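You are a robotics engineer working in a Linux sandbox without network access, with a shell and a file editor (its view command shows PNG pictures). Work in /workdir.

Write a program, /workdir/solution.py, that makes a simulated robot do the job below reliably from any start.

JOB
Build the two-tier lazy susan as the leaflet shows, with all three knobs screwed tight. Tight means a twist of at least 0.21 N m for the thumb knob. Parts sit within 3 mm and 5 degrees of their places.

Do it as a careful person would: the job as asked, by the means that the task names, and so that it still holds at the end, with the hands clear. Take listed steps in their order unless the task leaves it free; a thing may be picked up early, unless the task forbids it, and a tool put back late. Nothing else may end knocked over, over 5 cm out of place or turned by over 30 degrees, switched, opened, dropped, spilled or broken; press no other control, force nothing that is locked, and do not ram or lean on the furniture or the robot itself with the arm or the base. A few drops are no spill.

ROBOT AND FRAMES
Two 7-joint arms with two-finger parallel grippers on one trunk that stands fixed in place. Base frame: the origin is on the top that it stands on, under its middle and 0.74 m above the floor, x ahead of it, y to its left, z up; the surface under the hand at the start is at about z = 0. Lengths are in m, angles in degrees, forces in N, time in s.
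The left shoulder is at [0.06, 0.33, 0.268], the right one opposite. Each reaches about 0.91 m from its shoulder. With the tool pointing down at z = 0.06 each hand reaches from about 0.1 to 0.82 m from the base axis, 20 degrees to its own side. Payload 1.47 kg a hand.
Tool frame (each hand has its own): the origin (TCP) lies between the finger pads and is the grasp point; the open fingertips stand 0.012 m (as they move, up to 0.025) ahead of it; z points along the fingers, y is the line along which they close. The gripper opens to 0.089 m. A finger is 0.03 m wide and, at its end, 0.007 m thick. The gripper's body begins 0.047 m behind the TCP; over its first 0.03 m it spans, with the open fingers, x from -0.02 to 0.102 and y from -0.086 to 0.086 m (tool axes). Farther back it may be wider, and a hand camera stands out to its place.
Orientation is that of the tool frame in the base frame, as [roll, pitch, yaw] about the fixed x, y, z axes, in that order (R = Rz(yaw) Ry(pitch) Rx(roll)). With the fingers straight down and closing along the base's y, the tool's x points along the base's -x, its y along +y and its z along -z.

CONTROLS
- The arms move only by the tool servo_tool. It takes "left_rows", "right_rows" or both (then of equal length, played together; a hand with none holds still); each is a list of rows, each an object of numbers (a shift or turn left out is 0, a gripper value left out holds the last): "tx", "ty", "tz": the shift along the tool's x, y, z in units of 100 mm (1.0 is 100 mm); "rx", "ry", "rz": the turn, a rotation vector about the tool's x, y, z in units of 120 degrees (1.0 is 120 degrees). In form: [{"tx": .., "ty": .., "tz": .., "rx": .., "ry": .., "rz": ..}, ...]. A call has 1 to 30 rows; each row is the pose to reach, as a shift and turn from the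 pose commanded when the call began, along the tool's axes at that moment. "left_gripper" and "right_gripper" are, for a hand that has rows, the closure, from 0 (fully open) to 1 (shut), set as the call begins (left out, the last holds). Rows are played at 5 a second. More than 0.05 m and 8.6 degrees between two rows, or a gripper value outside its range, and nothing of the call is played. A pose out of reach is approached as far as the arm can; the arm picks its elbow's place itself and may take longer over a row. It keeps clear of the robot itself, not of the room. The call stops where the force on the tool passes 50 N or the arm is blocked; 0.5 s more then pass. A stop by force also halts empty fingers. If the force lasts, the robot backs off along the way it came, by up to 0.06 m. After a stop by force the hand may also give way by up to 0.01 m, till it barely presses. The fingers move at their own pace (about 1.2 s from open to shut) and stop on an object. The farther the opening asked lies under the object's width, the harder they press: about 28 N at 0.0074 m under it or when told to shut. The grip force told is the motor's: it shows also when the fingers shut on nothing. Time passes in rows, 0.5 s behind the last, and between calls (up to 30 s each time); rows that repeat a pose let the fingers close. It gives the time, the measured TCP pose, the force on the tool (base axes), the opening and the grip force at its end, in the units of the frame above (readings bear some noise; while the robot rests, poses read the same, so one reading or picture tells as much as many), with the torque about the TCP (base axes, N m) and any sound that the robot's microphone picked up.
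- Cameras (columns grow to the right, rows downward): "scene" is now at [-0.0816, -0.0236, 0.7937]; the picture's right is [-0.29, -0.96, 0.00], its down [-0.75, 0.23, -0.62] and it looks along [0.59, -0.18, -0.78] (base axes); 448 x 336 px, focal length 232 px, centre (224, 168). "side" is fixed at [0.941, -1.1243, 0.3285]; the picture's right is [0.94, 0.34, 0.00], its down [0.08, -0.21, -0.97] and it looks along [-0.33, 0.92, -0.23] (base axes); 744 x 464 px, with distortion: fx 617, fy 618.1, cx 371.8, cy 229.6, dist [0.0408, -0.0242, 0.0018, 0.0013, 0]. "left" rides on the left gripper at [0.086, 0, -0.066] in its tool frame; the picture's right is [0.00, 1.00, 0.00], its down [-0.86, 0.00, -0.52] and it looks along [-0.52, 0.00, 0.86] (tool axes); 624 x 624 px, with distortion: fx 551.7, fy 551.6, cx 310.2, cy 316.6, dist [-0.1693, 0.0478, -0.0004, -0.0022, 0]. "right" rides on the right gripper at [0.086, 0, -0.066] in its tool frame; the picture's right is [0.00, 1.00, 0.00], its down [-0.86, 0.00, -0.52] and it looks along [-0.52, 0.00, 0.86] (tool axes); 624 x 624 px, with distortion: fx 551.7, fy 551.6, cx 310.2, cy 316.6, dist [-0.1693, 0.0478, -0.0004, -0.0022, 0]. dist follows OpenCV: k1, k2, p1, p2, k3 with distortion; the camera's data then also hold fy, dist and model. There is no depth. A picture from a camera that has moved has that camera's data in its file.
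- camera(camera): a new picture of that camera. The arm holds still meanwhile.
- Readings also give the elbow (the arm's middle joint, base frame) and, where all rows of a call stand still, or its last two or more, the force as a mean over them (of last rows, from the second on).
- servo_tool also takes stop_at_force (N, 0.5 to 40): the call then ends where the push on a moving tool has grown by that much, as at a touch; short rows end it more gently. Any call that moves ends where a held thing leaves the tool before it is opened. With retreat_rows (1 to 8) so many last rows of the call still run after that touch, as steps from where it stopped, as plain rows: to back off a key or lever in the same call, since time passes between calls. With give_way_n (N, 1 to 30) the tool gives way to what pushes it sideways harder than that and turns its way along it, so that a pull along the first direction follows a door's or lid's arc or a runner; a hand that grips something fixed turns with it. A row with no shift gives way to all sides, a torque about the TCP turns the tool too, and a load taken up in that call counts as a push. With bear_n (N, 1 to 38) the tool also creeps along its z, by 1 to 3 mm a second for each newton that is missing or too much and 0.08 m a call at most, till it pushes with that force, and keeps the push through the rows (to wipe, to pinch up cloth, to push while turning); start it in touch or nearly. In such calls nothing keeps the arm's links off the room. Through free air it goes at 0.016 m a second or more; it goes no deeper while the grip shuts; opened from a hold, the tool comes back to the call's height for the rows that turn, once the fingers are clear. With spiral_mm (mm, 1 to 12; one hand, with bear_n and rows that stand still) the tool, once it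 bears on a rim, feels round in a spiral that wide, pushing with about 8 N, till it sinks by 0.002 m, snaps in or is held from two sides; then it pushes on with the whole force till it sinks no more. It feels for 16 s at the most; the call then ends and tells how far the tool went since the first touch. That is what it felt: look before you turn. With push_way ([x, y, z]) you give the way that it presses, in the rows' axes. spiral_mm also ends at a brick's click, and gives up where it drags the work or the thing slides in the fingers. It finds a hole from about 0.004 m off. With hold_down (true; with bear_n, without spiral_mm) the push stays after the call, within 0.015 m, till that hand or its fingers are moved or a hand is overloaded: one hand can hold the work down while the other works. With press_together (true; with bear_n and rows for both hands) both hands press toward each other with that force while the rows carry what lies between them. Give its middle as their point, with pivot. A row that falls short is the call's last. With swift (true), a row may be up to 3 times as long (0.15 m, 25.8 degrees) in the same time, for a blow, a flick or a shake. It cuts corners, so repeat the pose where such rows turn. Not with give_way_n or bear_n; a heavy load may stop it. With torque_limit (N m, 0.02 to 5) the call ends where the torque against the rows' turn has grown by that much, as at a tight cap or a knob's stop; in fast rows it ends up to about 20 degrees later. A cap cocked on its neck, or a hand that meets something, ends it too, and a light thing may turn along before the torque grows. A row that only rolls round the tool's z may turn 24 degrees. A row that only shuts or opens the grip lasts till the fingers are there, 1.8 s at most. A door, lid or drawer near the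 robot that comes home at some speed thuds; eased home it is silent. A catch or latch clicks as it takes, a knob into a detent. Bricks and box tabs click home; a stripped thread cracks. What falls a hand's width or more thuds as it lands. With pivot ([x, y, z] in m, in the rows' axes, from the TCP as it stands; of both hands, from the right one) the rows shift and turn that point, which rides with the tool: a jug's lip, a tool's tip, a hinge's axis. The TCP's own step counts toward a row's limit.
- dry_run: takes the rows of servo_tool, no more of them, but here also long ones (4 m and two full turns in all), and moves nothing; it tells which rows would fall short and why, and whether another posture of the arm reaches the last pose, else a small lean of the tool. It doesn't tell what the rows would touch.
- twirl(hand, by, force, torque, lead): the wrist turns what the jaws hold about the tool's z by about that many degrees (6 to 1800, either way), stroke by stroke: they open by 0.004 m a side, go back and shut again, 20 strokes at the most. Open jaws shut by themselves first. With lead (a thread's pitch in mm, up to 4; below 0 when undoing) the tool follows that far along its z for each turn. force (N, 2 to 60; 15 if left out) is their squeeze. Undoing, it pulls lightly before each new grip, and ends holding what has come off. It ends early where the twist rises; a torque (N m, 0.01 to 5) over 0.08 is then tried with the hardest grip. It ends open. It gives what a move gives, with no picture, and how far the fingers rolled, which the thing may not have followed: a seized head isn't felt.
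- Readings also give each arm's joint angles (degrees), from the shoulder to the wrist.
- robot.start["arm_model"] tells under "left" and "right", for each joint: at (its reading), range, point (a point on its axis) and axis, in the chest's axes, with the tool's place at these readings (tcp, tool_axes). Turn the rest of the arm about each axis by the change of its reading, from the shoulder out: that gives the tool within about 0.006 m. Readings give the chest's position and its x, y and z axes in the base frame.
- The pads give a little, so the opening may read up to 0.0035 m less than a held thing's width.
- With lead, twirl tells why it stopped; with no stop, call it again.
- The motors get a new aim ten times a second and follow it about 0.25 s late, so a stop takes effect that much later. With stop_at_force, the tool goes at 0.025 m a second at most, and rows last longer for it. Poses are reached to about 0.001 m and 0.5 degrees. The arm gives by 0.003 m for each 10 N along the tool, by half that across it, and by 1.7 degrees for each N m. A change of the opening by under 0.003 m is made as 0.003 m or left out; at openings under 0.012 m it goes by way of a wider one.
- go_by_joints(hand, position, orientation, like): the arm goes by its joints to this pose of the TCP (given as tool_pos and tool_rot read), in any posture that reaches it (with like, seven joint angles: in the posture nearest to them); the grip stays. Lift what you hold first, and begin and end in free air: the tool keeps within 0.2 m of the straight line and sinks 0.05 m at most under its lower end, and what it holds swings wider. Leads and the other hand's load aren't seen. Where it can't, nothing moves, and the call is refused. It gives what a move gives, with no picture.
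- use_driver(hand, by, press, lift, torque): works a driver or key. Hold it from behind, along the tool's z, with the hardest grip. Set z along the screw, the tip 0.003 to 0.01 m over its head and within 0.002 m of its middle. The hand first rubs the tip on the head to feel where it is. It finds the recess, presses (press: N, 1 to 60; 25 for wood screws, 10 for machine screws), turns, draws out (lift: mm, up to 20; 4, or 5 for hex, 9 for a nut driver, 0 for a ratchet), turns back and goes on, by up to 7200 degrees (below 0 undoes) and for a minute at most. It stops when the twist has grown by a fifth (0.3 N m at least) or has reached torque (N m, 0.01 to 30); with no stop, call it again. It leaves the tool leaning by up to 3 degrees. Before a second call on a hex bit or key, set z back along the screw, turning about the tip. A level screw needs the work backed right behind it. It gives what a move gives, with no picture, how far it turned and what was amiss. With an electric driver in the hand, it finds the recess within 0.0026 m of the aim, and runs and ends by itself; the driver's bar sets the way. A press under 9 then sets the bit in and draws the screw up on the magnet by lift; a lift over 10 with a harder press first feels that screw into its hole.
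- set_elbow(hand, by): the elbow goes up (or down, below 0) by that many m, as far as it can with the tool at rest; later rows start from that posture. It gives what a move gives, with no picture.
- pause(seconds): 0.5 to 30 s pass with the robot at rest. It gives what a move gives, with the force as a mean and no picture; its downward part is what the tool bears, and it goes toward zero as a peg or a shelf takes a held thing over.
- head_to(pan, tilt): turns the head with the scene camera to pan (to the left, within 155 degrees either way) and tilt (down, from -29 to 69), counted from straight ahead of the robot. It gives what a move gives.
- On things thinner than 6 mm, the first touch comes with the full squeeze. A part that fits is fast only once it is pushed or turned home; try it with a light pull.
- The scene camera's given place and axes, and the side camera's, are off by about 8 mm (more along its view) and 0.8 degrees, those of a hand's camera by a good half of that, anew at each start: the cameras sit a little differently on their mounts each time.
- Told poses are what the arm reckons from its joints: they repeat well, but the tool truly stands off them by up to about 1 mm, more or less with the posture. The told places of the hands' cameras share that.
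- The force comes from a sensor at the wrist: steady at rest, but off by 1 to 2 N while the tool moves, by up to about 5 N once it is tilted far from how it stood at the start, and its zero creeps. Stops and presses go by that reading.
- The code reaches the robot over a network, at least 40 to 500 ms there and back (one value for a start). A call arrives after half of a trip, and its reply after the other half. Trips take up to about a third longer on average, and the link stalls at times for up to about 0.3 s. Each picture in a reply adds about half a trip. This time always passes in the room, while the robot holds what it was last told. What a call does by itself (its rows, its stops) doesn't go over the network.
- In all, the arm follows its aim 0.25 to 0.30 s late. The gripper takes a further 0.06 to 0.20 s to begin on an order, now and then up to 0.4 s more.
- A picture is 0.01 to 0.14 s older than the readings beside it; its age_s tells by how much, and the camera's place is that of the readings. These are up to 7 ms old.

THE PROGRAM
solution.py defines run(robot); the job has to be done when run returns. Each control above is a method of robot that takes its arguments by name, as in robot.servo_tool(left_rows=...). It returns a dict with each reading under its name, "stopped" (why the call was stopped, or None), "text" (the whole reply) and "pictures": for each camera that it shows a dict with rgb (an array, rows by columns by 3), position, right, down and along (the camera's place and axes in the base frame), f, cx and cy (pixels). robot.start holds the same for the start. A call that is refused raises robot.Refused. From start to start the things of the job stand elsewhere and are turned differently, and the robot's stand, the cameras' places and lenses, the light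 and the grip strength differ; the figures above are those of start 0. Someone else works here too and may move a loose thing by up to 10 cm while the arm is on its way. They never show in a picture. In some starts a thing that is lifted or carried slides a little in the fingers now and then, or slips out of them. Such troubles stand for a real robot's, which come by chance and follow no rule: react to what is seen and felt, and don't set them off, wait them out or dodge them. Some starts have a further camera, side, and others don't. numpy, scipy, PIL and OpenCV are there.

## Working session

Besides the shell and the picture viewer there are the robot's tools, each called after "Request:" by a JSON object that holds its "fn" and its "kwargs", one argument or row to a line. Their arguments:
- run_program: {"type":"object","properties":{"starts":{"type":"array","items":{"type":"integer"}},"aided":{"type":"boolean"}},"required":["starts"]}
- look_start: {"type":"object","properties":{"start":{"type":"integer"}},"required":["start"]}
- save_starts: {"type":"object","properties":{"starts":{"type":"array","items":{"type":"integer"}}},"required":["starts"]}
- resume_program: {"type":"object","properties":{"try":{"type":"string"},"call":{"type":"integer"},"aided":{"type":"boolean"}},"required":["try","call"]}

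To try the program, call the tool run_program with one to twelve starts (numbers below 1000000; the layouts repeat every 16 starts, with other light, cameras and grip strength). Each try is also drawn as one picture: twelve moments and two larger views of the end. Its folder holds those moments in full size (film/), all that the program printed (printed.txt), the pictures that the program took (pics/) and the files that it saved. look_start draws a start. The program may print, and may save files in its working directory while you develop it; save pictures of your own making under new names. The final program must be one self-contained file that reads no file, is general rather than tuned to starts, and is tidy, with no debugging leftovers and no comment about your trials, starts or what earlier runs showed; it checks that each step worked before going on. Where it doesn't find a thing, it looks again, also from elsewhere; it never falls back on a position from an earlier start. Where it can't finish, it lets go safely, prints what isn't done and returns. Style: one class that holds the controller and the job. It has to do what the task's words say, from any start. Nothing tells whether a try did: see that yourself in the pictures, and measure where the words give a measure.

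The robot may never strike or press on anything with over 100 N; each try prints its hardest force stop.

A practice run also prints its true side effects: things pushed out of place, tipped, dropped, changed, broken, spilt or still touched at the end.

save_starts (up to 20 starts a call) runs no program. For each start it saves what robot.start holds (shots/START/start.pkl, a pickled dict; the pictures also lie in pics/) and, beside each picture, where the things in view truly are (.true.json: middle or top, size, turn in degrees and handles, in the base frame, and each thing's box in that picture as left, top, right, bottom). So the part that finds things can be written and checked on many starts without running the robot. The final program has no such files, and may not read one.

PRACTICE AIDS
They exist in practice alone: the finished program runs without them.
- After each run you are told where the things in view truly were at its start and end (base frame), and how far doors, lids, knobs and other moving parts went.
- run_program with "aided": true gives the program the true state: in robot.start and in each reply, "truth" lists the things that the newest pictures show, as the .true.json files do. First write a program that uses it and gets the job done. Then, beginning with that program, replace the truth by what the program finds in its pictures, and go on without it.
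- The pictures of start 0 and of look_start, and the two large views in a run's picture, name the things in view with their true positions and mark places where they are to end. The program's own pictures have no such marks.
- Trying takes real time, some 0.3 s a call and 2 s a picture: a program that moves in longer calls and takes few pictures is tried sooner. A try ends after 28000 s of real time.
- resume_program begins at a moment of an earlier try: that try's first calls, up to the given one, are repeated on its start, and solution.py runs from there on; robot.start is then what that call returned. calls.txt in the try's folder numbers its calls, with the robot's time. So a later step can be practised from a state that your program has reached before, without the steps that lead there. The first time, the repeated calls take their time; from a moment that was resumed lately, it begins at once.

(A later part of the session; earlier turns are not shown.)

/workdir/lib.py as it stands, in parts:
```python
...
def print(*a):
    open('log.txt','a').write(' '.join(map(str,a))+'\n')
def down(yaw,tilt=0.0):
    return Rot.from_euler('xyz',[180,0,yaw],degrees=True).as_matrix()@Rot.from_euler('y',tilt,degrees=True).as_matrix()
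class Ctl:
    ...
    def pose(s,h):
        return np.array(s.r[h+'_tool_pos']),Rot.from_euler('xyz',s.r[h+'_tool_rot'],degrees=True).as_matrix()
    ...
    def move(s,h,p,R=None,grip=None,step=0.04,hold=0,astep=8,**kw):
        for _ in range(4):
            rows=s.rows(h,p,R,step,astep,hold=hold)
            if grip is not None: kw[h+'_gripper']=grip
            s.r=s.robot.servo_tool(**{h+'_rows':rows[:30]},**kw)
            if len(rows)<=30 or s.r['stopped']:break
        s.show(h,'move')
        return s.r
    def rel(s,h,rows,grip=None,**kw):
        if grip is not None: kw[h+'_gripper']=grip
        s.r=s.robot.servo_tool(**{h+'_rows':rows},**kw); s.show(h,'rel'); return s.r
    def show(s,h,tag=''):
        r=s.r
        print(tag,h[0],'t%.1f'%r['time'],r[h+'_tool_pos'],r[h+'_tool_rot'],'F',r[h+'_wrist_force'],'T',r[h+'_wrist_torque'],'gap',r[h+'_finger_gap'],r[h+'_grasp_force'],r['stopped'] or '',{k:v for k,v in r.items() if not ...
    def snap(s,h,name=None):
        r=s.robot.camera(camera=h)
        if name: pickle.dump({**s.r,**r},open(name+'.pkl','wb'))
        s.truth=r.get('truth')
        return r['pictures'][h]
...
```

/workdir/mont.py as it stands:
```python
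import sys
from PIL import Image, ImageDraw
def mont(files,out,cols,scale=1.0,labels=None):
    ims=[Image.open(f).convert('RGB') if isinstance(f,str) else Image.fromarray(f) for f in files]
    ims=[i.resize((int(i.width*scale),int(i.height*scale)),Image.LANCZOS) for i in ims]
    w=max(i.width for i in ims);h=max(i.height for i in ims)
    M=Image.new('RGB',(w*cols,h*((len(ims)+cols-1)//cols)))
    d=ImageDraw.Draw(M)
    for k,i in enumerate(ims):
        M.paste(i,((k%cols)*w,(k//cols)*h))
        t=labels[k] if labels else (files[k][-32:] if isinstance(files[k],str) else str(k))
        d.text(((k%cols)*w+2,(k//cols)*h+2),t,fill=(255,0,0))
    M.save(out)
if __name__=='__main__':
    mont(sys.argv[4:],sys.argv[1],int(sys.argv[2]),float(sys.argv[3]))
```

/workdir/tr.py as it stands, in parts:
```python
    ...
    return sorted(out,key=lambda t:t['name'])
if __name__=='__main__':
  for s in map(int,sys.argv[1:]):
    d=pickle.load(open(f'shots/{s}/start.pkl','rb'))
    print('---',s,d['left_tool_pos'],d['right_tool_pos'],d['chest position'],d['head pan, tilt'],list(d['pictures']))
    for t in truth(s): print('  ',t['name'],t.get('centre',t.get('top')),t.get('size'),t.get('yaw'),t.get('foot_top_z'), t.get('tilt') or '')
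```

View /workdir/v/b.png

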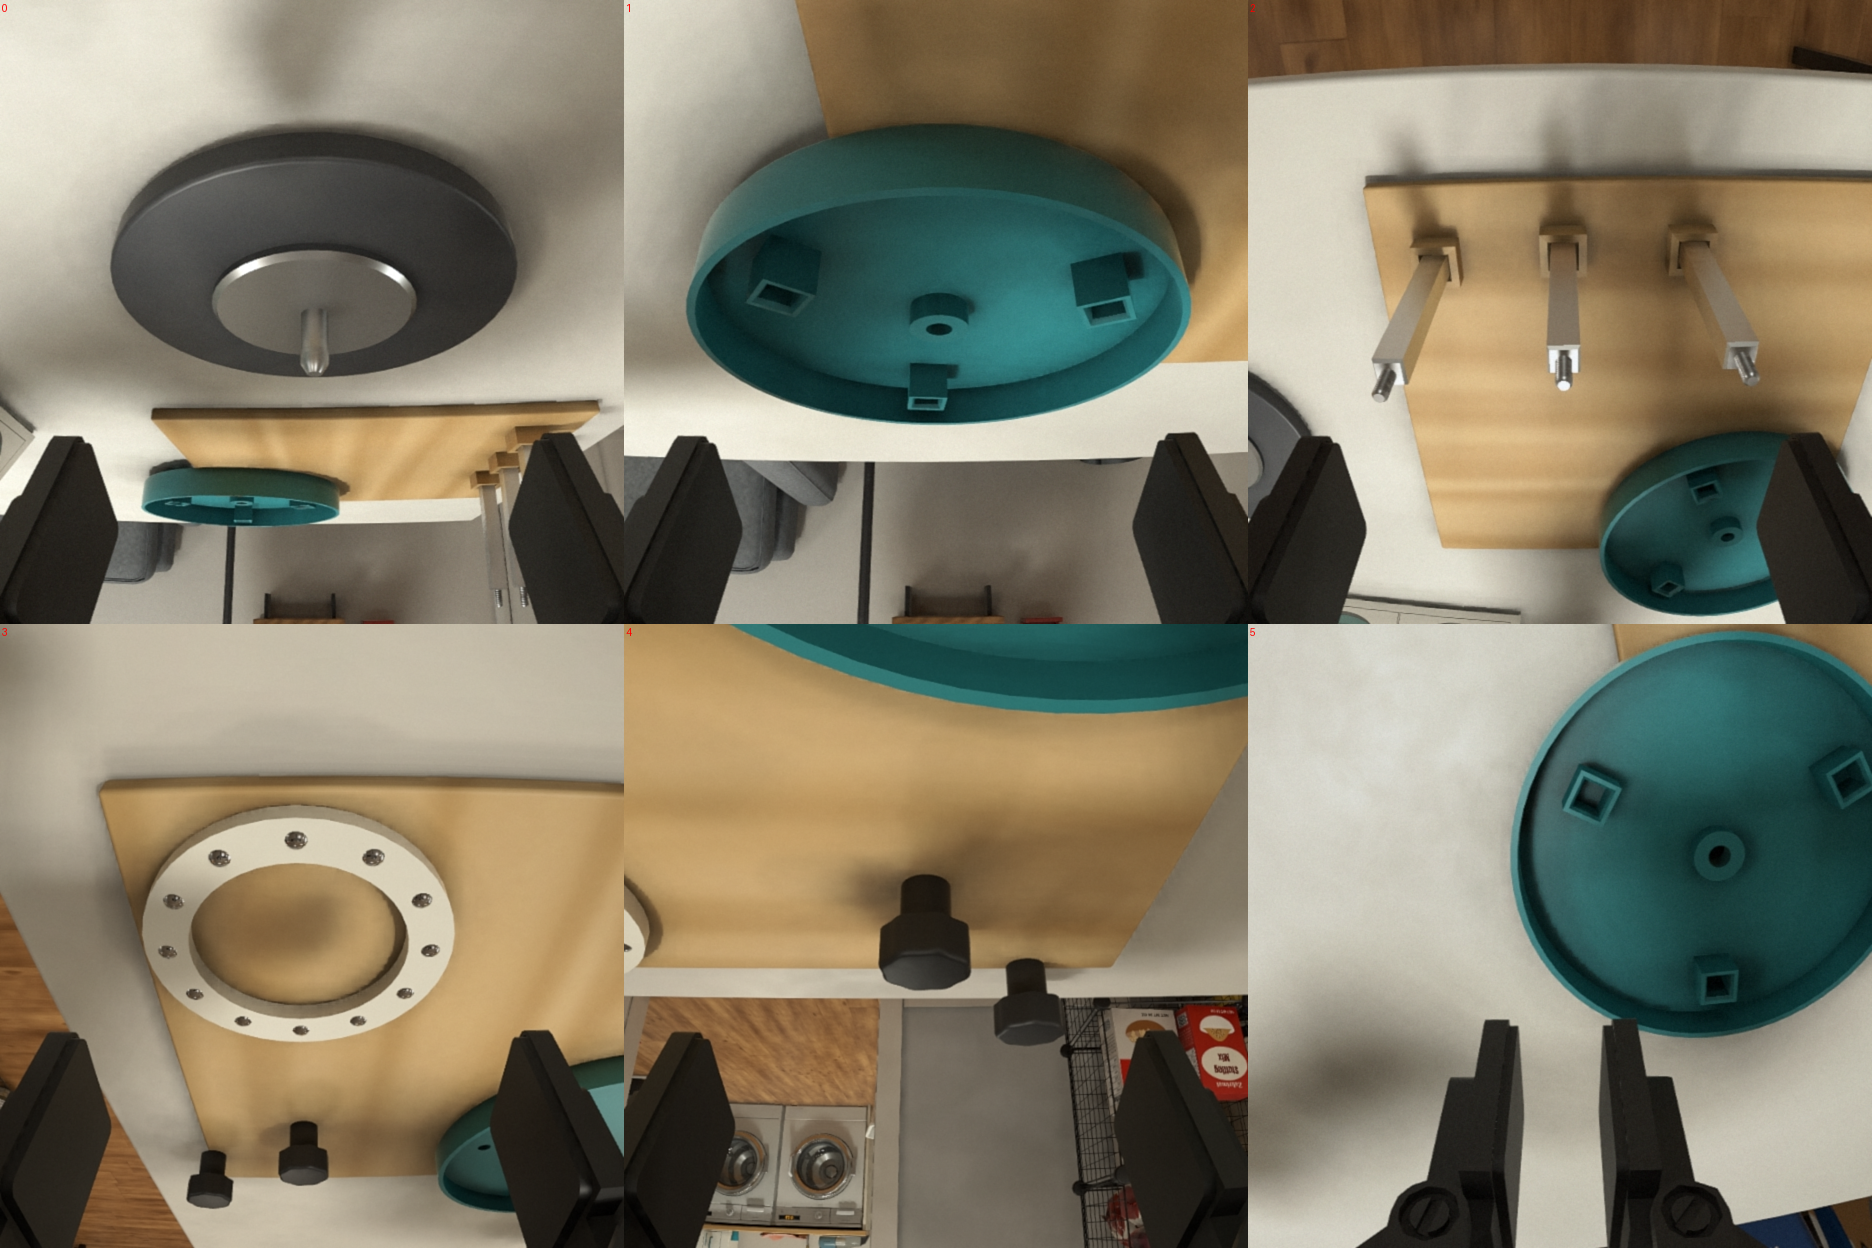

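```bash
cd /workdir; cat > vis.py <<'E'
import numpy as np, cv2
from types import SimpleNamespace
from collections import namedtuple
from scipy.spatial.transform import Rotation as Rot

MM = 0.001
Solid = namedtuple("Solid", "radius bore z0 z1 sides x y yaw", defaults=(0, 0.0, 0.0, 0.0))

def frame(position=(0, 0, 0), rotation=None):
    T = np.eye(4)
    T[:3, 3] = position
    if rotation is not None:
        T[:3, :3] = rotation
    return T

def turn(axis, degrees):
    return frame(rotation=Rot.from_euler(axis, degrees, degrees=True).as_matrix())

def twist(v):
    return frame(v[:3], Rot.from_rotvec(v[3:]).as_matrix())

def apply(T, points):
    return np.asarray(points) @ T[:3, :3].T + T[:3, 3]

inv = np.linalg.inv

def make_view(picture):
    axes = np.c_[picture["right"], picture["down"], picture["along"]]
    told = frame(picture["position"], Rot.from_matrix(axes).as_matrix())
    rgb = np.asarray(picture["rgb"])
    tone = cv2.GaussianBlur(np.sqrt(rgb.astype(np.float32) + 8), (0, 0), 0.8)
    return SimpleNamespace(rgb=rgb, tone=tone, told=told, pose=told, hidden=np.zeros(rgb.shape[:2], np.uint8),
        f=np.array([picture["f"], picture.get("fy", picture["f"])]), c=np.array([picture["cx"], picture["cy"]]),
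        dist=np.asarray(picture.get("dist", np.zeros(5)), float))

def pixels(view, points):
    """Pixels of points given in the camera's own frame."""
    depth = np.maximum(points[..., 2], 0.01)
    x, y = points[..., 0] / depth, points[..., 1] / depth
    k1, k2, p1, p2, k3 = view.dist
    r2 = np.minimum(x * x + y * y, 1.5)
    radial = 1 + r2 * (k1 + r2 * (k2 + r2 * k3))
    u = x * radial + 2 * p1 * x * y + p2 * (r2 + 2 * x * x)
    v = y * radial + 2 * p2 * x * y + p1 * (r2 + 2 * y * y)
    return np.stack([u, v], -1) * view.f + view.c

def project(view, points):
    return pixels(view, apply(inv(view.pose), points))

def on_plane(view, uv, z):
    K = np.array([[view.f[0], 0, view.c[0]], [0, view.f[1], view.c[1]], [0, 0, 1]])
    xy = cv2.undistortPoints(np.asarray(uv, float).reshape(-1, 1, 2), K, view.dist)[:, 0]
    rays = np.c_[xy, np.ones(len(xy))] @ view.pose[:3, :3].T
    return view.pose[:3, 3] + rays * ((z - view.pose[2, 3]) / rays[:, 2:])

def sample(image, uv):
    uv = np.asarray(uv, np.float32)
    return cv2.remap(image, uv[..., 0], uv[..., 1], cv2.INTER_LINEAR, borderMode=cv2.BORDER_REPLICATE)

def inside(model, points, margin=0.1 * MM):
    hit = np.zeros(points.shape[:-1], bool)
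    for s in model:
        level = (points[..., 2] > s.z0 + margin) & (points[..., 2] < s.z1 - margin)
        x, y = points[level, 0] - s.x, points[level, 1] - s.y
        r = np.hypot(x, y)
        if s.sides:
            step = 2 * np.pi / s.sides
            r = r * np.cos((np.arctan2(y, x) - s.yaw + step / 2) % step - step / 2)
        hit[level] |= (r < s.radius - margin) & (r > s.bore + margin if s.bore else True)
    return hit

def outline(model, eye, spacing):
    """Points and tangents of the edges that can be seen from eye, in the model's frame."""
    points, tangents = [], []
    for s in model:
        centre = np.array([s.x, s.y, 0])
        for r in (s.radius, s.bore) if s.bore else (s.radius,):
            if s.sides:
                half = r * np.tan(np.pi / s.sides)
                n = max(2, int(2 * half / spacing))
                angle = np.repeat(s.yaw + np.arange(s.sides) * 2 * np.pi / s.sides, n)
                along = np.tile(np.linspace(-0.75, 0.75, n) * half, s.sides)
                corners = s.yaw + (np.arange(s.sides) + 0.5) * 2 * np.pi / s.sides
                reach = np.hypot(r, half)
            else:
                n = int(np.clip(2 * np.pi * r / spacing, 10, 90))
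                angle, along = np.arange(n) * 2 * np.pi / n, np.zeros(n)
                to_eye = (eye - centre)[:2]
                spread = np.arccos(min(1, r / np.linalg.norm(to_eye)))
                corners = np.arctan2(to_eye[1], to_eye[0]) + np.array([-spread, spread] if r == s.radius else [])
                reach = r
            out = np.c_[np.cos(angle), np.sin(angle), 0 * angle]
            tangent = np.c_[-np.sin(angle), np.cos(angle), 0 * angle]
            for z in (s.z0, s.z1):
                points.append(centre + r * out + along[:, None] * tangent + [0, 0, z])
                tangents.append(tangent)
            n = min(int((s.z1 - s.z0) / spacing / 1.5), 24)
            for a in corners:
                heights = s.z0 + (np.arange(n) + 0.5) * (s.z1 - s.z0) / max(n, 1)
                points.append(centre + np.c_[np.tile([reach * np.cos(a), reach * np.sin(a)], (n, 1)), heights])
                tangents.append(np.tile([0, 0, 1.0], (n, 1)))
    points, tangents = np.vstack(points), np.vstack(tangents)
    rays = eye - points
    rays /= np.linalg.norm(rays, axis=1, keepdims=True)
    steps = np.r_[0.6:6:0.7, 6:40:1.5] * MM
    seen = ~inside(model, points[:, None] + rays[:, None] * steps[:, None]).any(1)
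    return points[seen], tangents[seen]

def visible_edges(view, model, T):
    """The model's edge points that the picture shows, with their pixels and normals."""
    to_camera = inv(view.pose) @ T
    eye = inv(to_camera)[:3, 3]
    points, tangents = outline(model, eye, 5 * np.linalg.norm(eye) / view.f[0])
    uv = pixels(view, apply(to_camera, points))
    along = pixels(view, apply(to_camera, points + 1e-4 * tangents)) - uv
    normals = np.c_[-along[:, 1], along[:, 0]] / (np.linalg.norm(along, axis=1, keepdims=True) + 1e-12)
    h, w = view.hidden.shape
    ok = (uv.min(1) > 4) & (uv[:, 0] < w - 5) & (uv[:, 1] < h - 5)
    ok[ok] = view.hidden[uv[ok, 1].astype(int), uv[ok, 0].astype(int)] == 0
    return points[ok], uv[ok], normals[ok]

def find_edges(view, uv, normals, reach):
    """Offset along each normal to the likeliest edge, and that edge's weight (0 to 1)."""
    offsets = np.arange(-2 * reach - 1.5, 2 * reach + 1.6, 0.5)
    profile = sample(view.tone, uv[:, None] + normals[:, None] * offsets[:, None])
    slope = np.linalg.norm(profile[:, 2:] - profile[:, :-2], axis=2)
    before, middle, after = slope[:, :-2], slope[:, 1:-1], slope[:, 2:]
    offsets = offsets[2:-2]
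    weight = middle ** 2 / (middle ** 2 + 0.2 ** 2)
    merit = ((middle >= before) & (middle > after)) * weight * np.exp(-0.5 * (offsets / reach) ** 2)
    at = np.arange(len(uv)), merit.argmax(1)
    fine = 0.25 * (before[at] - after[at]) / np.minimum(before[at] - 2 * middle[at] + after[at], -1e-6)
    return offsets[at[1]] + np.clip(fine, -0.25, 0.25), weight[at] * (merit[at] > 0)

def adjust(sightings, place, sigma, reaches):
    """Fits parameters to edges; place(parameters, i) gives the camera's and the thing's pose in sighting i."""
    x = np.zeros(len(sigma))
    for reach in reaches:
        matches = []
        for i, (view, model) in enumerate(sightings):
            camera, T = place(x, i)
            points, uv, normals = visible_edges(view, model, view.pose @ inv(camera) @ T)
            if len(points):
                offset, weight = find_edges(view, uv, normals, reach)
                matches.append((i, view, points, uv + normals * offset[:, None], normals, weight))
        if not matches:
            return x, 0.0
        def residuals(x):
            out = []
            for i, view, points, target, normals, _ in matches:
                camera, T = place(x, i)
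                out.append(((pixels(view, apply(inv(camera) @ T, points)) - target) * normals).sum(1))
            return np.concatenate(out)
        weight = np.concatenate([m[-1] for m in matches])
        r = residuals(x)
        J = np.stack([(residuals(x + step * 1e-3) - r) * 1e3 for step in np.diag(sigma)], 1)
        step = np.zeros(len(sigma))
        for _ in range(4):
            w = weight / (1 + ((r + J @ step) / (0.4 * reach)) ** 2) / (1 + reach) ** 2
            step = -np.linalg.solve(J.T @ (J * w[:, None]) + np.eye(len(x)), J.T @ (w * r) + x / sigma)
        x = x + step * sigma
    return x, float(np.mean(weight * np.exp(-0.5 * (r + J @ step) ** 2)))
E
cat > dv.py <<'E'
from vis import *
import pickle
from mont import mont
np.set_printoptions(precision=2,suppress=True,linewidth=200)
NOM=frame([0.0864,0,-0.067],Rot.from_euler('xyz',[-31.14,0,90],degrees=True).as_matrix())
def load(run,n):
    d=pickle.load(open(f'/workdir/runs/{run}/{n}.pkl','rb'));h=list(d['pictures'])[0]
    v=make_view(d['pictures'][h]);v.d=d;v.hand=h
    if h in('left','right'):
        v.tool=frame(d[h+'_tool_pos'],Rot.from_euler('xyz',d[h+'_tool_rot'],degrees=True).as_matrix());v.gap=d[h+'_finger_gap']
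    return v
def draw(v,items,scale=1,crop=None):
    im=v.rgb.copy()
    im=cv2.resize(im,None,fx=scale,fy=scale,interpolation=cv2.INTER_CUBIC)
    al=[]
    for m,T in items:
        _,uv,_=visible_edges(v,m,T); al.append(uv)
        for p in (uv+0.5)*scale-0.5: cv2.circle(im,(int(round(p[0])),int(round(p[1]))),int(scale>1.5),(255,0,0),-1)
    if crop and len(np.vstack(al)):
        a=np.vstack(al);c=((a.min(0)+a.max(0))/2*scale)
        im=cv2.getRectSubPix(im,(crop,crop),(float(int(c[0]))+.5,float(int(c[1]))+.5))
    return im
def S(*a): return Solid(*[x*MM for x in a[:4]],*a[4:])
E
cat > g1.py <<'E'
from dv import *
BASE=[S(75,0,0,12)]; LOW=[S(95,92,0,24),S(93,0,0,4)]; UP=[S(95,92,0,16)]; RING=[S(55,38,0,10)]
LOW=[S(95,92,0,24)]
def cal(groups,usetool):
    sg=[];own=[];T0=[]
    for k,(pre,n,m,p) in enumerate(groups):
        T0.append(frame(p))
        for i in range(n):
            v=load('005_start0',f'{pre}{i}'); v.hidden[400:,:130]=1;v.hidden[400:,490:]=1
            if usetool: v.told=v.tool@NOM
            sg.append((v,m));own.append(k)
    def place(x,i): return sg[i][0].told@twist(x[:6]), frame(x[6+3*own[i]:9+3*own[i]])@T0[own[i]]
    x,q=adjust(sg,place,np.r_[[.005]*3,[.01]*3,[.003]*3*len(groups)],[14,10,7,5,3,2,2,1.5,1.5,1.5])
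    print('tool' if usetool else 'cam',x[:3]*1e3,np.degrees(x[3:6]),x[6:]*1e3,q)
    for i,(v,m) in enumerate(sg):
        v.pose,T=place(x,i)
        y,q=adjust([(v,m)],lambda y,_:(v.pose,frame(y)@T),np.array([.003]*3),[3,2,1.5,1.5]); print('   ',y*1e3,round(q,2))
        v.T=frame(y)@T
    return sg
for ut in (1,0):
    a=cal([('base',6,BASE,[.538,-.164,0]),('lower',6,LOW,[.464,-.532,.009])],ut)
    b=cal([('ring',5,RING,[.66,.025,0.009]),('upper',5,UP,[.484,.203,.009])],ut)
E
time python3 g1.py
```

```text
tool [ 0.11 -2.69 -2.65] [-0.21 -0.35  0.33] [-0.02 -0.84 -1.25 -0.17 -0.27  0.25] 0.7068310575258447
    [ 0.06 -0.18 -0.16] 0.81
    [-0.08  0.21 -0.06] 0.81
    [-0.24  0.17 -0.31] 0.83
    [-0.75 -0.32 -0.73] 0.77
    [ 0.24 -0.15 -0.2 ] 0.97
    [ 0.14 -0.02  0.21] 0.74
    [-0.05 -0.25 -0.12] 0.76
    [0.05 0.35 0.17] 0.75
    [-0.09 -0.03  0.06] 0.78
    [-0.11  0.07 -0.25] 0.76
    [ 0.17 -0.05 -0.07] 0.69
    [0.15 0.24 0.25] 0.61
tool [ 2.53  2.49 -7.33] [-0.07  0.07  0.19] [ 0.12 -0.35 -0.2   0.17 -0.26  0.56] 0.5750397571766848
    [-0.16  0.04  0.46] 0.52
    [0.09 0.07 0.14] 0.53
    [ 0.06  0.42 -0.13] 0.53
    [ 0.16 -0.14  0.82] 0.49
    [-0.02 -0.3  -0.19] 0.53
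    [0.24 0.35 0.15] 0.75
    [-0.34 -0.22 -0.16] 0.74
    [-0.18  0.11  0.03] 0.75
    [ 0.08 -0.09 -0.04] 0.71
    [ 0.19 -0.03 -0.05] 0.65
cam [ 0.37 -2.15 -3.34] [-0.19 -0.43  0.37] [ 0.5  -0.82  0.12  0.33 -0.38  1.33] 0.6915175378207775
    [ 0.26 -0.05 -0.39] 0.82
    [-0.04  0.01 -0.04] 0.82
    [-0.13  0.11 -0.11] 0.84
    [-0.72 -0.77 -0.92] 0.78
    [-0.04  0.08 -0.54] 0.97
    [ 0.17 -0.44  0.29] 0.72
    [-0.06  0.05 -0.01] 0.75
    [0.05 0.07 0.16] 0.75
    [0.16 0.15 0.01] 0.78
    [-0.29 -0.08 -0.57] 0.75
    [-0.35 -0.34  0.11] 0.69
    [0.16 0.24 0.23] 0.61
cam [ 1.21  2.09 -7.65] [-0.26  0.4  -0.02] [-0.32 -0.48 -0.19 -0.54 -0.25  0.82] 0.6131557041591713
    [-0.36  0.    0.52] 0.52
    [ 0.18 -0.11  0.13] 0.54
    [0.03 0.04 0.06] 0.52
    [-0.09  0.09 -0.13] 0.52
    [-0.02 -0.17  0.09] 0.53
    [-0.02 -0.02  0.  ] 0.76
    [-0.02  0.13 -0.14] 0.74
    [ 0.08 -0.09  0.12] 0.75
    [ 0.12 -0.02  0.01] 0.71
    [-0.16  0.13 -0.04] 0.64
real	0m1.891s
user	0m1.684s
sys	0m0.308s
```

```bash
cd /workdir; cat > g2.py <<'E'
import io,contextlib
with contextlib.redirect_stdout(io.StringIO()):
    from g1 import *
from scipy.ndimage import maximum_filter
def score(v,P,Tg):
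    uv=project(v,P);al=project(v,P+1e-4*Tg)-uv;n=np.stack([-al[...,1],al[...,0]],-1);n/=np.linalg.norm(n,axis=-1,keepdims=True)
    g=np.linalg.norm(sample(v.tone,uv+.5*n)-sample(v.tone,uv-.5*n),axis=-1)
    return np.sqrt(g).mean(-1)
def rz(views,rs,zs,name,sides=0,off=(0,0),yaw=0,top=10):
    if sides:
        ang=np.repeat(yaw+np.arange(sides)*2*np.pi/sides,7);al=np.tile(np.linspace(-.8,.8,7),sides)*np.tan(np.pi/sides)
    else: ang=np.linspace(0,2*np.pi,60,endpoint=False);al=0*ang
    Tg=np.c_[-np.sin(ang),np.cos(ang),0*ang];U=np.c_[np.cos(ang),np.sin(ang),0*ang]+al[:,None]*Tg
    M=np.array([np.mean([score(v,v.T[:3,3]+[off[0],off[1],z*MM]+rs[:,None,None]*MM*U,Tg) for v in views],0) for z in zs])
    pk=np.argwhere(M==maximum_filter(M,7));pk=sorted(pk,key=lambda p:-M[tuple(p)])[:top]
    print(name,' '.join('(r%.1f z%.1f %.2f)'%(rs[j],zs[i],M[i,j]) for i,j in pk))
    return M.max()
V=[v for v,m in a];W=[v for v,m in b]
if __name__=='__main__':
  rz(V[:6],np.arange(1,78,.2),np.arange(-2,44,.2),'base')
  rz(V[:6],np.arange(1,8,.1),np.arange(10,44,.2),'pin')
  rz(V[6:],np.arange(85,98,.2),np.arange(-2,28,.2),'lower')
  rz(V[6:],np.arange(2,16,.1),np.arange(-2,28,.2),'hub',top=5)
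  rz(W[:5],np.arange(30,58,.2),np.arange(-2,14,.2),'ring',top=6)
  rz(W[5:],np.arange(85,98,.2),np.arange(-2,20,.2),'upper',top=6)
  def top(v,z,r=0.1,res=0.00035):
    g=np.arange(-r,r,res);X,Y=np.meshgrid(g,-g)
    return sample(v.rgb,project(v,v.T[:3,3]+np.stack([X,Y,0*X+z],-1)))
  im=[np.mean([top(v,z) for v in vs],0) for vs,z in ((V[6:],.018),(V[6:],.020),(W[5:],.004))]
  mont([np.clip(i*1.6,0,255).astype(np.uint8) for i in im],'v/a.png',3)
E
python3 g2.py
```

```text
base (r75.0 z12.0 1.35) (r36.2 z18.2 1.28) (r38.0 z15.6 1.19) (r2.4 z42.2 0.97) (r5.0 z38.6 0.82) (r5.0 z18.0 0.78) (r5.2 z35.6 0.77) (r5.2 z31.8 0.74) (r1.0 z38.0 0.73) (r5.4 z24.0 0.70)
pin (r2.5 z42.2 0.98) (r5.0 z38.6 0.82) (r5.0 z18.0 0.78) (r5.3 z35.4 0.77) (r5.2 z31.8 0.74) (r1.0 z38.0 0.73) (r5.3 z23.8 0.70) (r5.2 z26.2 0.68) (r2.7 z35.6 0.62) (r3.3 z37.2 0.60)
lower (r92.0 z24.0 1.32) (r95.0 z24.0 1.21) (r96.6 z20.0 0.79) (r92.0 z4.2 0.74) (r94.4 z-1.6 0.62) (r94.0 z-0.2 0.62) (r90.0 z8.6 0.56) (r89.2 z5.4 0.54) (r88.0 z5.8 0.53) (r89.2 z2.6 0.52)
hub (r5.1 z14.2 1.70) (r2.1 z8.6 1.00) (r12.0 z14.0 0.99) (r4.3 z-0.6 0.86) (r11.7 z3.6 0.83)
ring (r38.8 z9.8 1.50) (r55.0 z9.8 1.36) (r38.8 z3.0 0.86) (r36.8 z3.0 0.70) (r35.2 z4.6 0.65) (r35.0 z7.8 0.59)
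upper (r92.0 z16.0 1.34) (r95.0 z16.0 1.16) (r91.6 z4.6 0.65) (r94.6 z10.0 0.63) (r93.8 z-0.2 0.61) (r97.8 z-1.8 0.55)
```

View /workdir/v/a.png

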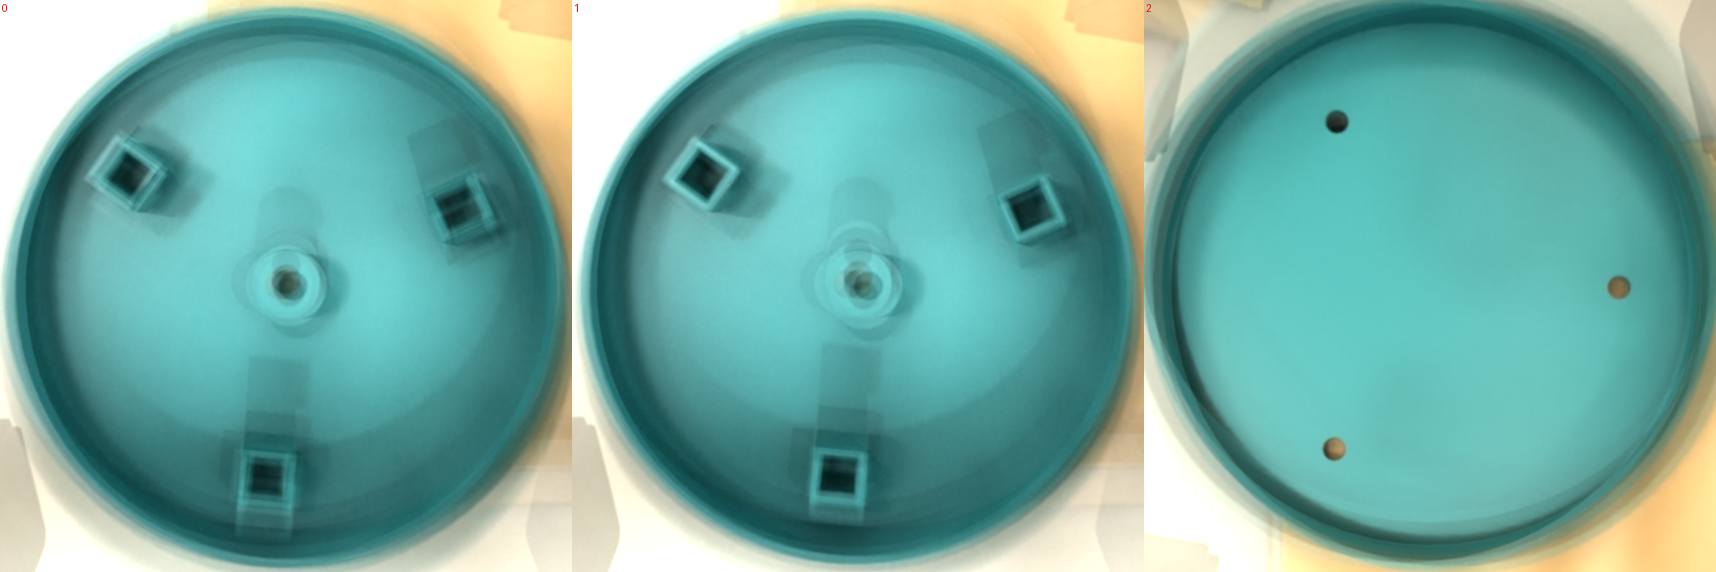

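```bash
cd /workdir; cat > g3.py <<'E'
from g2 import *
def poly(n,r,f): return [f(r*MM*np.cos(a),r*MM*np.sin(a),a) for a in np.arange(n)*2*np.pi/n]
for k in range(3):
    an=np.radians(24+120*k)
    m=[S(9,6.3,4,20,4)]
    T=frame([.066*np.cos(an),.066*np.sin(an),0])@turn('z',24+120*k)
    x,q=adjust([(v,m) for v in V[6:]],lambda x,i:(V[6+i].pose,V[6+i].T@T@twist(np.r_[x[:3],0,0,x[3]])),np.array([.002]*3+[.05]),[3,2,1.5,1.5,1,1])
    print('socket',x[:3]*1e3,np.degrees(x[3]),q)
    rz(V[6:],np.arange(4,12,.1),np.arange(2,24,.2),'sock',4,(T@frame(x[:3]))[:2,3],an+x[3],4)
for k in range(3):
    m=[S(10,4,0,4)]
    T=turn('z',-.5+120*k)@frame([.066,0,0])
    x,q=adjust([(v,m) for v in W[5:]],lambda x,i:(W[5+i].pose,W[5+i].T@T@frame(x)),np.array([.002]*3),[3,2,1.5,1.5,1,1])
    print('hole',x*1e3,q)
    rz(W[5:],np.arange(2,6,.1),np.arange(-2,8,.2),'hole',0,(T@frame(x[:3]))[:2,3],0,2)
dr=inv(V[0].told)@V[0].pose; dl=inv(W[0].told)@W[0].pose
pickle.dump((dl,dr),open('cal0.pkl','wb'))
PV=[load('005_start0',f'posts{i}') for i in range(5)];KV=[load('005_start0',f'knob{i}') for i in range(5)]
for v in PV:v.pose=v.told@dr
for v in KV:v.pose=v.told@dl
POST=[S(6,0,0,100,4),S(3,0,100,114)];KNOB=[S(14,0,16,30,8),S(8,0,0,16)]
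ims=[]
for p in ([.683,-.347,.009],[.688,-.412,.009],[.689,-.477,.009]):
    T=frame(p)@turn('z',91)
    x,q=adjust([(v,POST) for v in PV],lambda x,i:(PV[i].pose,T@twist(x)),np.array([.002]*3+[.01,.01,.05]),[4,3,2,1.5,1.5,1,1])
    print('post',x[:3]*1e3,np.degrees(x[3:]),q)
    for v in PV:v.T=T@twist(x)
    rz(PV,np.arange(4,8,.1),np.arange(90,110,.2),'top',4,(0,0),np.radians(91)+x[5],2)
    rz(PV,np.arange(1,4,.1),np.arange(95,120,.2),'stud',0,top=3)
    rz(PV,np.arange(6.5,14,.1),np.arange(-2,16,.2),'holder',4,(0,0),np.radians(91)+x[5],3)
ims.append(draw(PV[3],[(POST,PV[3].T)],3,600))
T=frame([.66,.177,.009])@turn('z',6)
x,q=adjust([(v,KNOB) for v in KV],lambda x,i:(KV[i].pose,T@twist(x)),np.array([.002]*3+[.001,.001,.5]),[6,4,4,3,3,2,1.5,1.5,1,1])
print('knob',x[:3]*1e3,np.degrees(x[3:]),q)
for v in KV:v.T=T@twist(x)
rz(KV,np.arange(10,16,.1),np.arange(10,34,.2),'head',8,(0,0),np.radians(6)+x[5],4)
rz(KV,np.arange(5,10,.1),np.arange(-3,5,.2),'hub',0,top=2)
ims+=[draw(KV[i],[(KNOB,KV[i].T)],4,600) for i in (3,4)]
mont(ims,'v/a.png',3)
E
python3 g3.py
```

```text
socket [0.09 0.33 0.03] 0.2741759140719134 0.6021386647148476
sock (r7.3 z22.2 1.26) (r6.1 z20.2 1.26) (r9.4 z22.2 1.11) (r8.4 z19.4 0.83)
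socket [ 0.13  0.29 -0.01] 0.017911659200813276 0.6144285861945482
sock (r7.3 z22.2 1.44) (r6.1 z20.2 1.29) (r9.4 z22.0 1.29) (r8.6 z20.2 0.97)
socket [ 0.02  0.15 -0.02] -0.10968068052667626 0.6415790474801681
sock (r6.0 z20.4 1.28) (r9.4 z22.2 1.26) (r7.2 z22.6 1.20) (r9.7 z4.8 0.74)
hole [0.15 0.08 0.06] 0.23079182953535354
hole (r4.0 z4.2 1.24)
hole [ 0.25 -0.01 -0.02] 0.22301705476580758
hole (r3.9 z3.8 1.56) (r2.0 z-1.8 0.69)
hole [0.07 0.06 0.03] 0.21977947055521485
hole (r4.0 z4.0 1.30)
post [-0.57 -0.16 -0.32] [-0.1  -0.02 -0.26] 0.6618391757956544
top (r5.2 z101.8 0.93) (r6.0 z99.8 0.86)
stud (r2.7 z114.4 1.00) (r2.9 z101.8 0.97) (r1.9 z115.6 0.96)
holder (r7.9 z13.4 0.88) (r11.7 z12.8 0.76) (r6.6 z15.8 0.64)
post [-0.67 -0.94 -0.13] [-0.04  0.03 -0.18] 0.7100446018977915
top (r5.0 z101.6 0.98) (r5.8 z99.8 0.90)
stud (r2.0 z115.4 1.15) (r2.9 z114.0 1.04) (r2.4 z100.8 1.01)
holder (r7.8 z13.2 0.94) (r6.5 z9.8 0.82) (r6.5 z15.8 0.75)
post [-0.75 -0.72 -0.  ] [-0.02  0.06 -0.13] 0.6819844436459476
top (r5.0 z101.6 1.00) (r6.1 z100.0 0.96)
stud (r2.1 z115.4 1.14) (r2.7 z101.6 0.94) (r1.3 z111.4 0.90)
holder (r7.9 z13.4 0.78) (r11.7 z13.4 0.68) (r10.1 z8.6 0.54)
knob [ 0.36  0.62 -0.05] [-0.    0.   -1.66] 0.3433921152312618
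head (r12.0 z30.4 0.85) (r13.7 z29.6 0.76) (r14.1 z18.0 0.68) (r14.2 z21.6 0.58)
hub (r8.8 z1.0 0.52) (r7.1 z-0.4 0.51)
```

View /workdir/v/a.png

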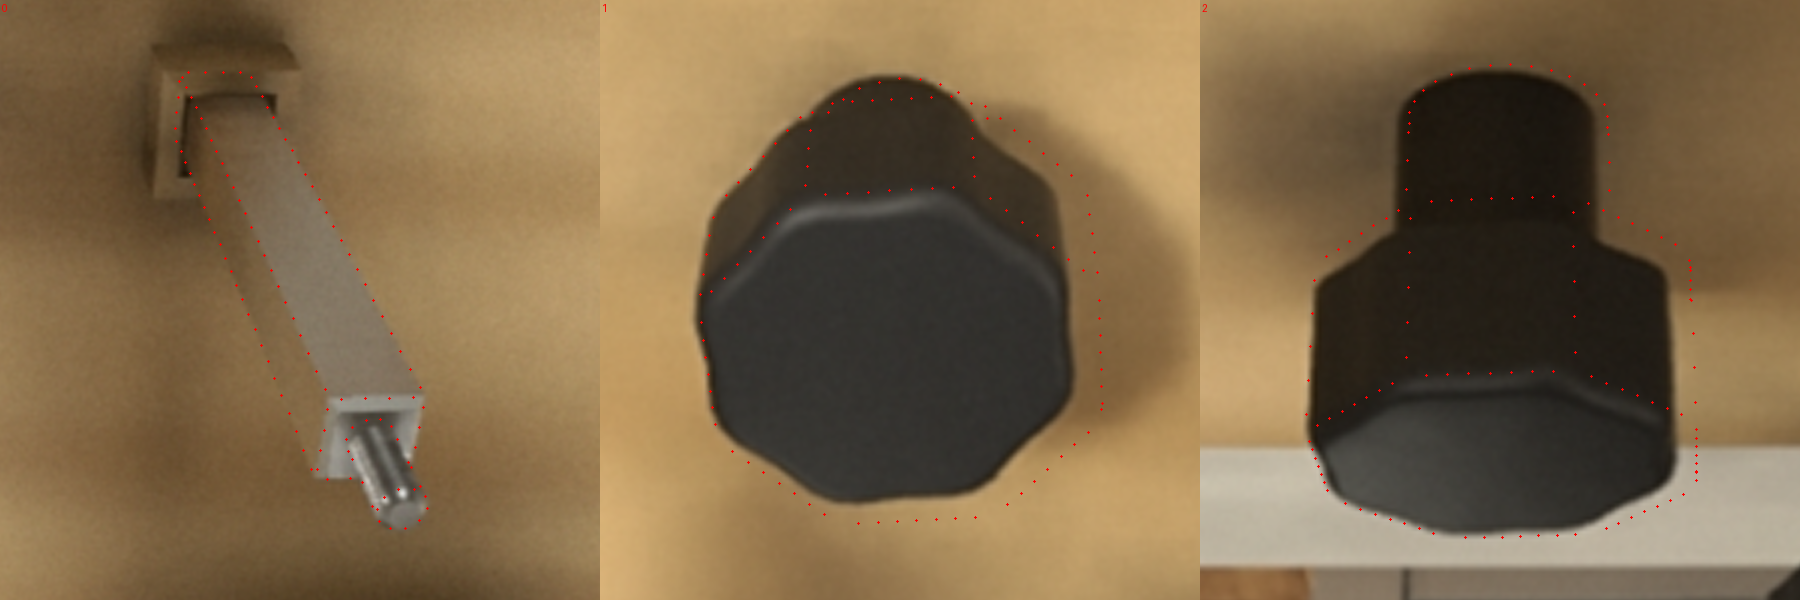

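```bash
cd /workdir
cat >> lib.py <<'E'
    def home(s,h,p,yaw):
        sg=1 if h=='right' else -1
        az=np.degrees(np.arctan2(p[1]+0.33*sg,p[0]-0.06))
        s.r=s.robot.go_by_joints(hand=h,position=list(p),orientation=[180,0,yaw],like=[sg*az,0,0,95,0,80,sg*(az-yaw)]); s.show(h,'home'); s.j(h)
    def j(s,h): print('    joints',s.r[h+'_joint angles'],s.r[h+'_elbow'])
    def grip(s,h,gap): s.rel(h,[{}],grip=float(np.clip(1-gap/0.0888,0,1)))
    def go(s,h,p,R=None,**kw):
        s.move(h,p,R,hold=1,**kw)
    def touch(s,h,d,f=4,step=0.001):
        n=int(min(30,np.ceil(d/step)))
        s.rel(h,[{'tz':d*10*k/n} for k in range(1,n+1)],stop_at_force=f)
    def up(s,h,d,step=0.02):
        n=int(np.ceil(d/step)); s.rel(h,[{'tz':-d*10*k/n} for k in range(1,n+1)])
    def tr(s,name,cam=None):
        if cam: s.snap(cam); T=s.truth
        else: T=s.r['truth']
        o=[t for t in T if t['name']==name]
        print('  TRUTH',name,[(t['centre'],t['yaw'],t['tilt'],t['foot_top_z'],{k:v for k,v in t.items() if k not in('name','centre','yaw','tilt','foot_top_z','size','box')}) for t in o]); return o
E
python3 - <<'E'
s=open('/workdir/lib.py').read()
s=s.replace("r['stopped'] or '',{k","(r['stopped'] or '')[:60],{k").replace("('left','right','chest','head')","('left','right','chest','head','stopped')")
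open('/workdir/lib.py','w').write(s)
E
cat > e3.py <<'E'
def run(robot):
    c=Ctl(robot); L,R='left','right'; TIP=0.025
    B=np.array([0.478,-0.058])
    c.go(L,[0.5,0.25,0.38]); c.go(R,[0.5,-0.5,0.38])
    c.home(L,[0.5,0.3,0.36],0); c.home(R,[0.5,-0.35,0.36],0)
    c.snap(L,'homeL'); c.snap(R,'homeR')
    # ring
    g=np.array([0.61,0.175+0.047])
    c.go(L,[*g,0.1],down(0),grip=0.55); c.j(L); c.snap(L,'ring_pre')
    c.go(L,[*g,0.0135+TIP]); c.grip(L,0); c.up(L,0.06); c.snap(L,'ring_held'); c.tr('ball ring',L)
    c.go(L,[*(B+[0,0.047]),0.1]); c.j(L); c.go(L,[*(B+[0,0.047]),0.058]); c.snap(L,'ring_over'); c.tr('ball ring',L)
    c.touch(L,0.022); c.tr('ball ring'); c.up(L,0.001); c.grip(L,0.028); c.up(L,0.1); c.tr('ball ring',L); c.snap(L,'ring_done')
    c.go(L,[0.5,0.25,0.25]); c.j(L)
    # lower
    g=np.array([0.501,-0.387])
    c.go(R,[*g,0.1],down(0),grip=0.55); c.snap(R,'lower_pre')
    c.go(R,[*g,0.045]); c.touch(R,0.012); c.up(R,0.003); c.grip(R,0); c.up(R,0.06); c.snap(R,'lower_held'); c.tr('lower tier',R)
    c.go(R,[*B,0.1]); c.j(R); c.go(R,[*B,0.078]); c.snap(R,'lower_over'); c.tr('lower tier',R)
    c.touch(R,0.03); c.tr('lower tier')
    c.up(R,0.001); c.rel(R,[{'rz':k*3/120} for k in range(1,6)]); c.tr('lower tier');c.tr('lazy susan base');c.tr('ball ring')
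    c.grip(R,0.04); c.up(R,0.1); t=c.tr('lower tier',R)[0]; c.snap(R,'lower_done')
    # posts
    for k,p in enumerate(([0.664,-0.216],[0.664,-0.281],[0.66,-0.346])):
        c.go(R,[*c.pose(R)[0][:2],0.25]); c.go(R,[*p,0.25],down(-4),grip=0.6); c.go(R,[*p,0.17]); c.snap(R,f'post_pre{k}')
        c.go(R,[*p,0.105]); c.grip(R,0); c.up(R,0.02,0.004); c.up(R,0.125); c.snap(R,f'post_held{k}'); c.j(R)
        t=c.tr('lower tier','scene')[0]
        a=t['yaw']+90+120*k; q=B+0.066*np.array([np.cos(np.radians(a)),np.sin(np.radians(a))])
        yaw=(a+180)%360-180
        c.go(R,[*q,0.25],down(yaw)); c.j(R); c.go(R,[*q,0.146]); c.snap(R,f'post_over{k}');c.tr('square post',R)
        c.touch(R,0.03,6); c.tr('square post'); c.rel(R,[{}]*8,bear_n=20); c.tr('square post'); c.snap(R,f'post_in{k}')
        c.grip(R,0.03); c.up(R,0.08); c.tr('square post',R); c.tr('lower tier'); c.snap(R,f'post_done{k}')
    c.go(R,[0.5,-0.35,0.3],down(0))
E
cat lib.py e3.py > solution.py
```

```text
(no output)
```

Request:
{"fn": "run_program", "kwargs": {
  "starts": [3],
  "aided": true
}}

```text
start 3: the program ran to its end; ended at 160 s after 108 calls; force stops 0; side effects: none; picture: runs/006_start3/film.png
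truly, at the start (base frame, m): lazy susan base middle [0.478, -0.058, 0.021], turned -89.0 degrees; ball ring middle [0.61, 0.175, 0.014], turned 90.0 degrees; lower tier middle [0.501, -0.387, 0.021], turned 156.0 degrees; square post middle [0.664, -0.216, 0.066], turned 86.0 degrees; square post middle [0.664, -0.281, 0.066], turned 86.0 degrees; square post middle [0.66, -0.346, 0.066], turned 86.0 degrees; upper tier middle [0.482, 0.303, 0.017], turned 55.0 degrees; thumb knob middle [0.64, 0.295, 0.024], turned -90.0 degrees; thumb knob middle [0.662, 0.393, 0.024], turned 149.0 degrees; thumb knob middle [0.627, 0.009, 0.015], turned 112.0 degrees; upper tier board middle [0.525, 0.26, 0.005], turned 90.0 degrees; lazy susan leaflet middle [0.22, -0.074, 0.133], turned 93.0 degrees
truly, at the end (base frame, m): lazy susan base middle [0.478, -0.058, 0.021], turned -89.0 degrees; ball ring middle [0.478, -0.057, 0.017], turned 91.0 degrees; lower tier middle [0.548, -0.333, 0.021], turned 158.0 degrees; square post middle [0.456, -0.118, 0.069], turned -22.0 degrees; square post middle [0.542, -0.05, 0.069], turned 98.0 degrees; square post middle [0.44, -0.005, 0.069], turned -142.0 degrees; upper tier middle [0.482, 0.303, 0.017], turned 55.0 degrees; thumb knob middle [0.64, 0.295, 0.024], turned -90.0 degrees; thumb knob middle [0.662, 0.393, 0.024], turned 149.0 degrees; thumb knob middle [0.627, 0.009, 0.015], turned 112.0 degrees; upper tier board middle [0.525, 0.26, 0.005], turned 90.0 degrees; lower tier board middle [0.551, -0.319, 0.011], turned 86.0 degrees; small yellow t-shirt middle [0.302, 0.561, 0.032], its own corners (two of the hem, then the upper outer ends) [[0.381, 0.565, 0.001], [0.309, 0.557, 0.001], [0.253, 0.659, 0.001], [0.357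, 0.484, 0.001]], the middle of its top edge [0.218, 0.584, 0.005], 21% lying open; lazy susan leaflet middle [0.22, -0.074, 0.133], turned 93.0 degrees
```

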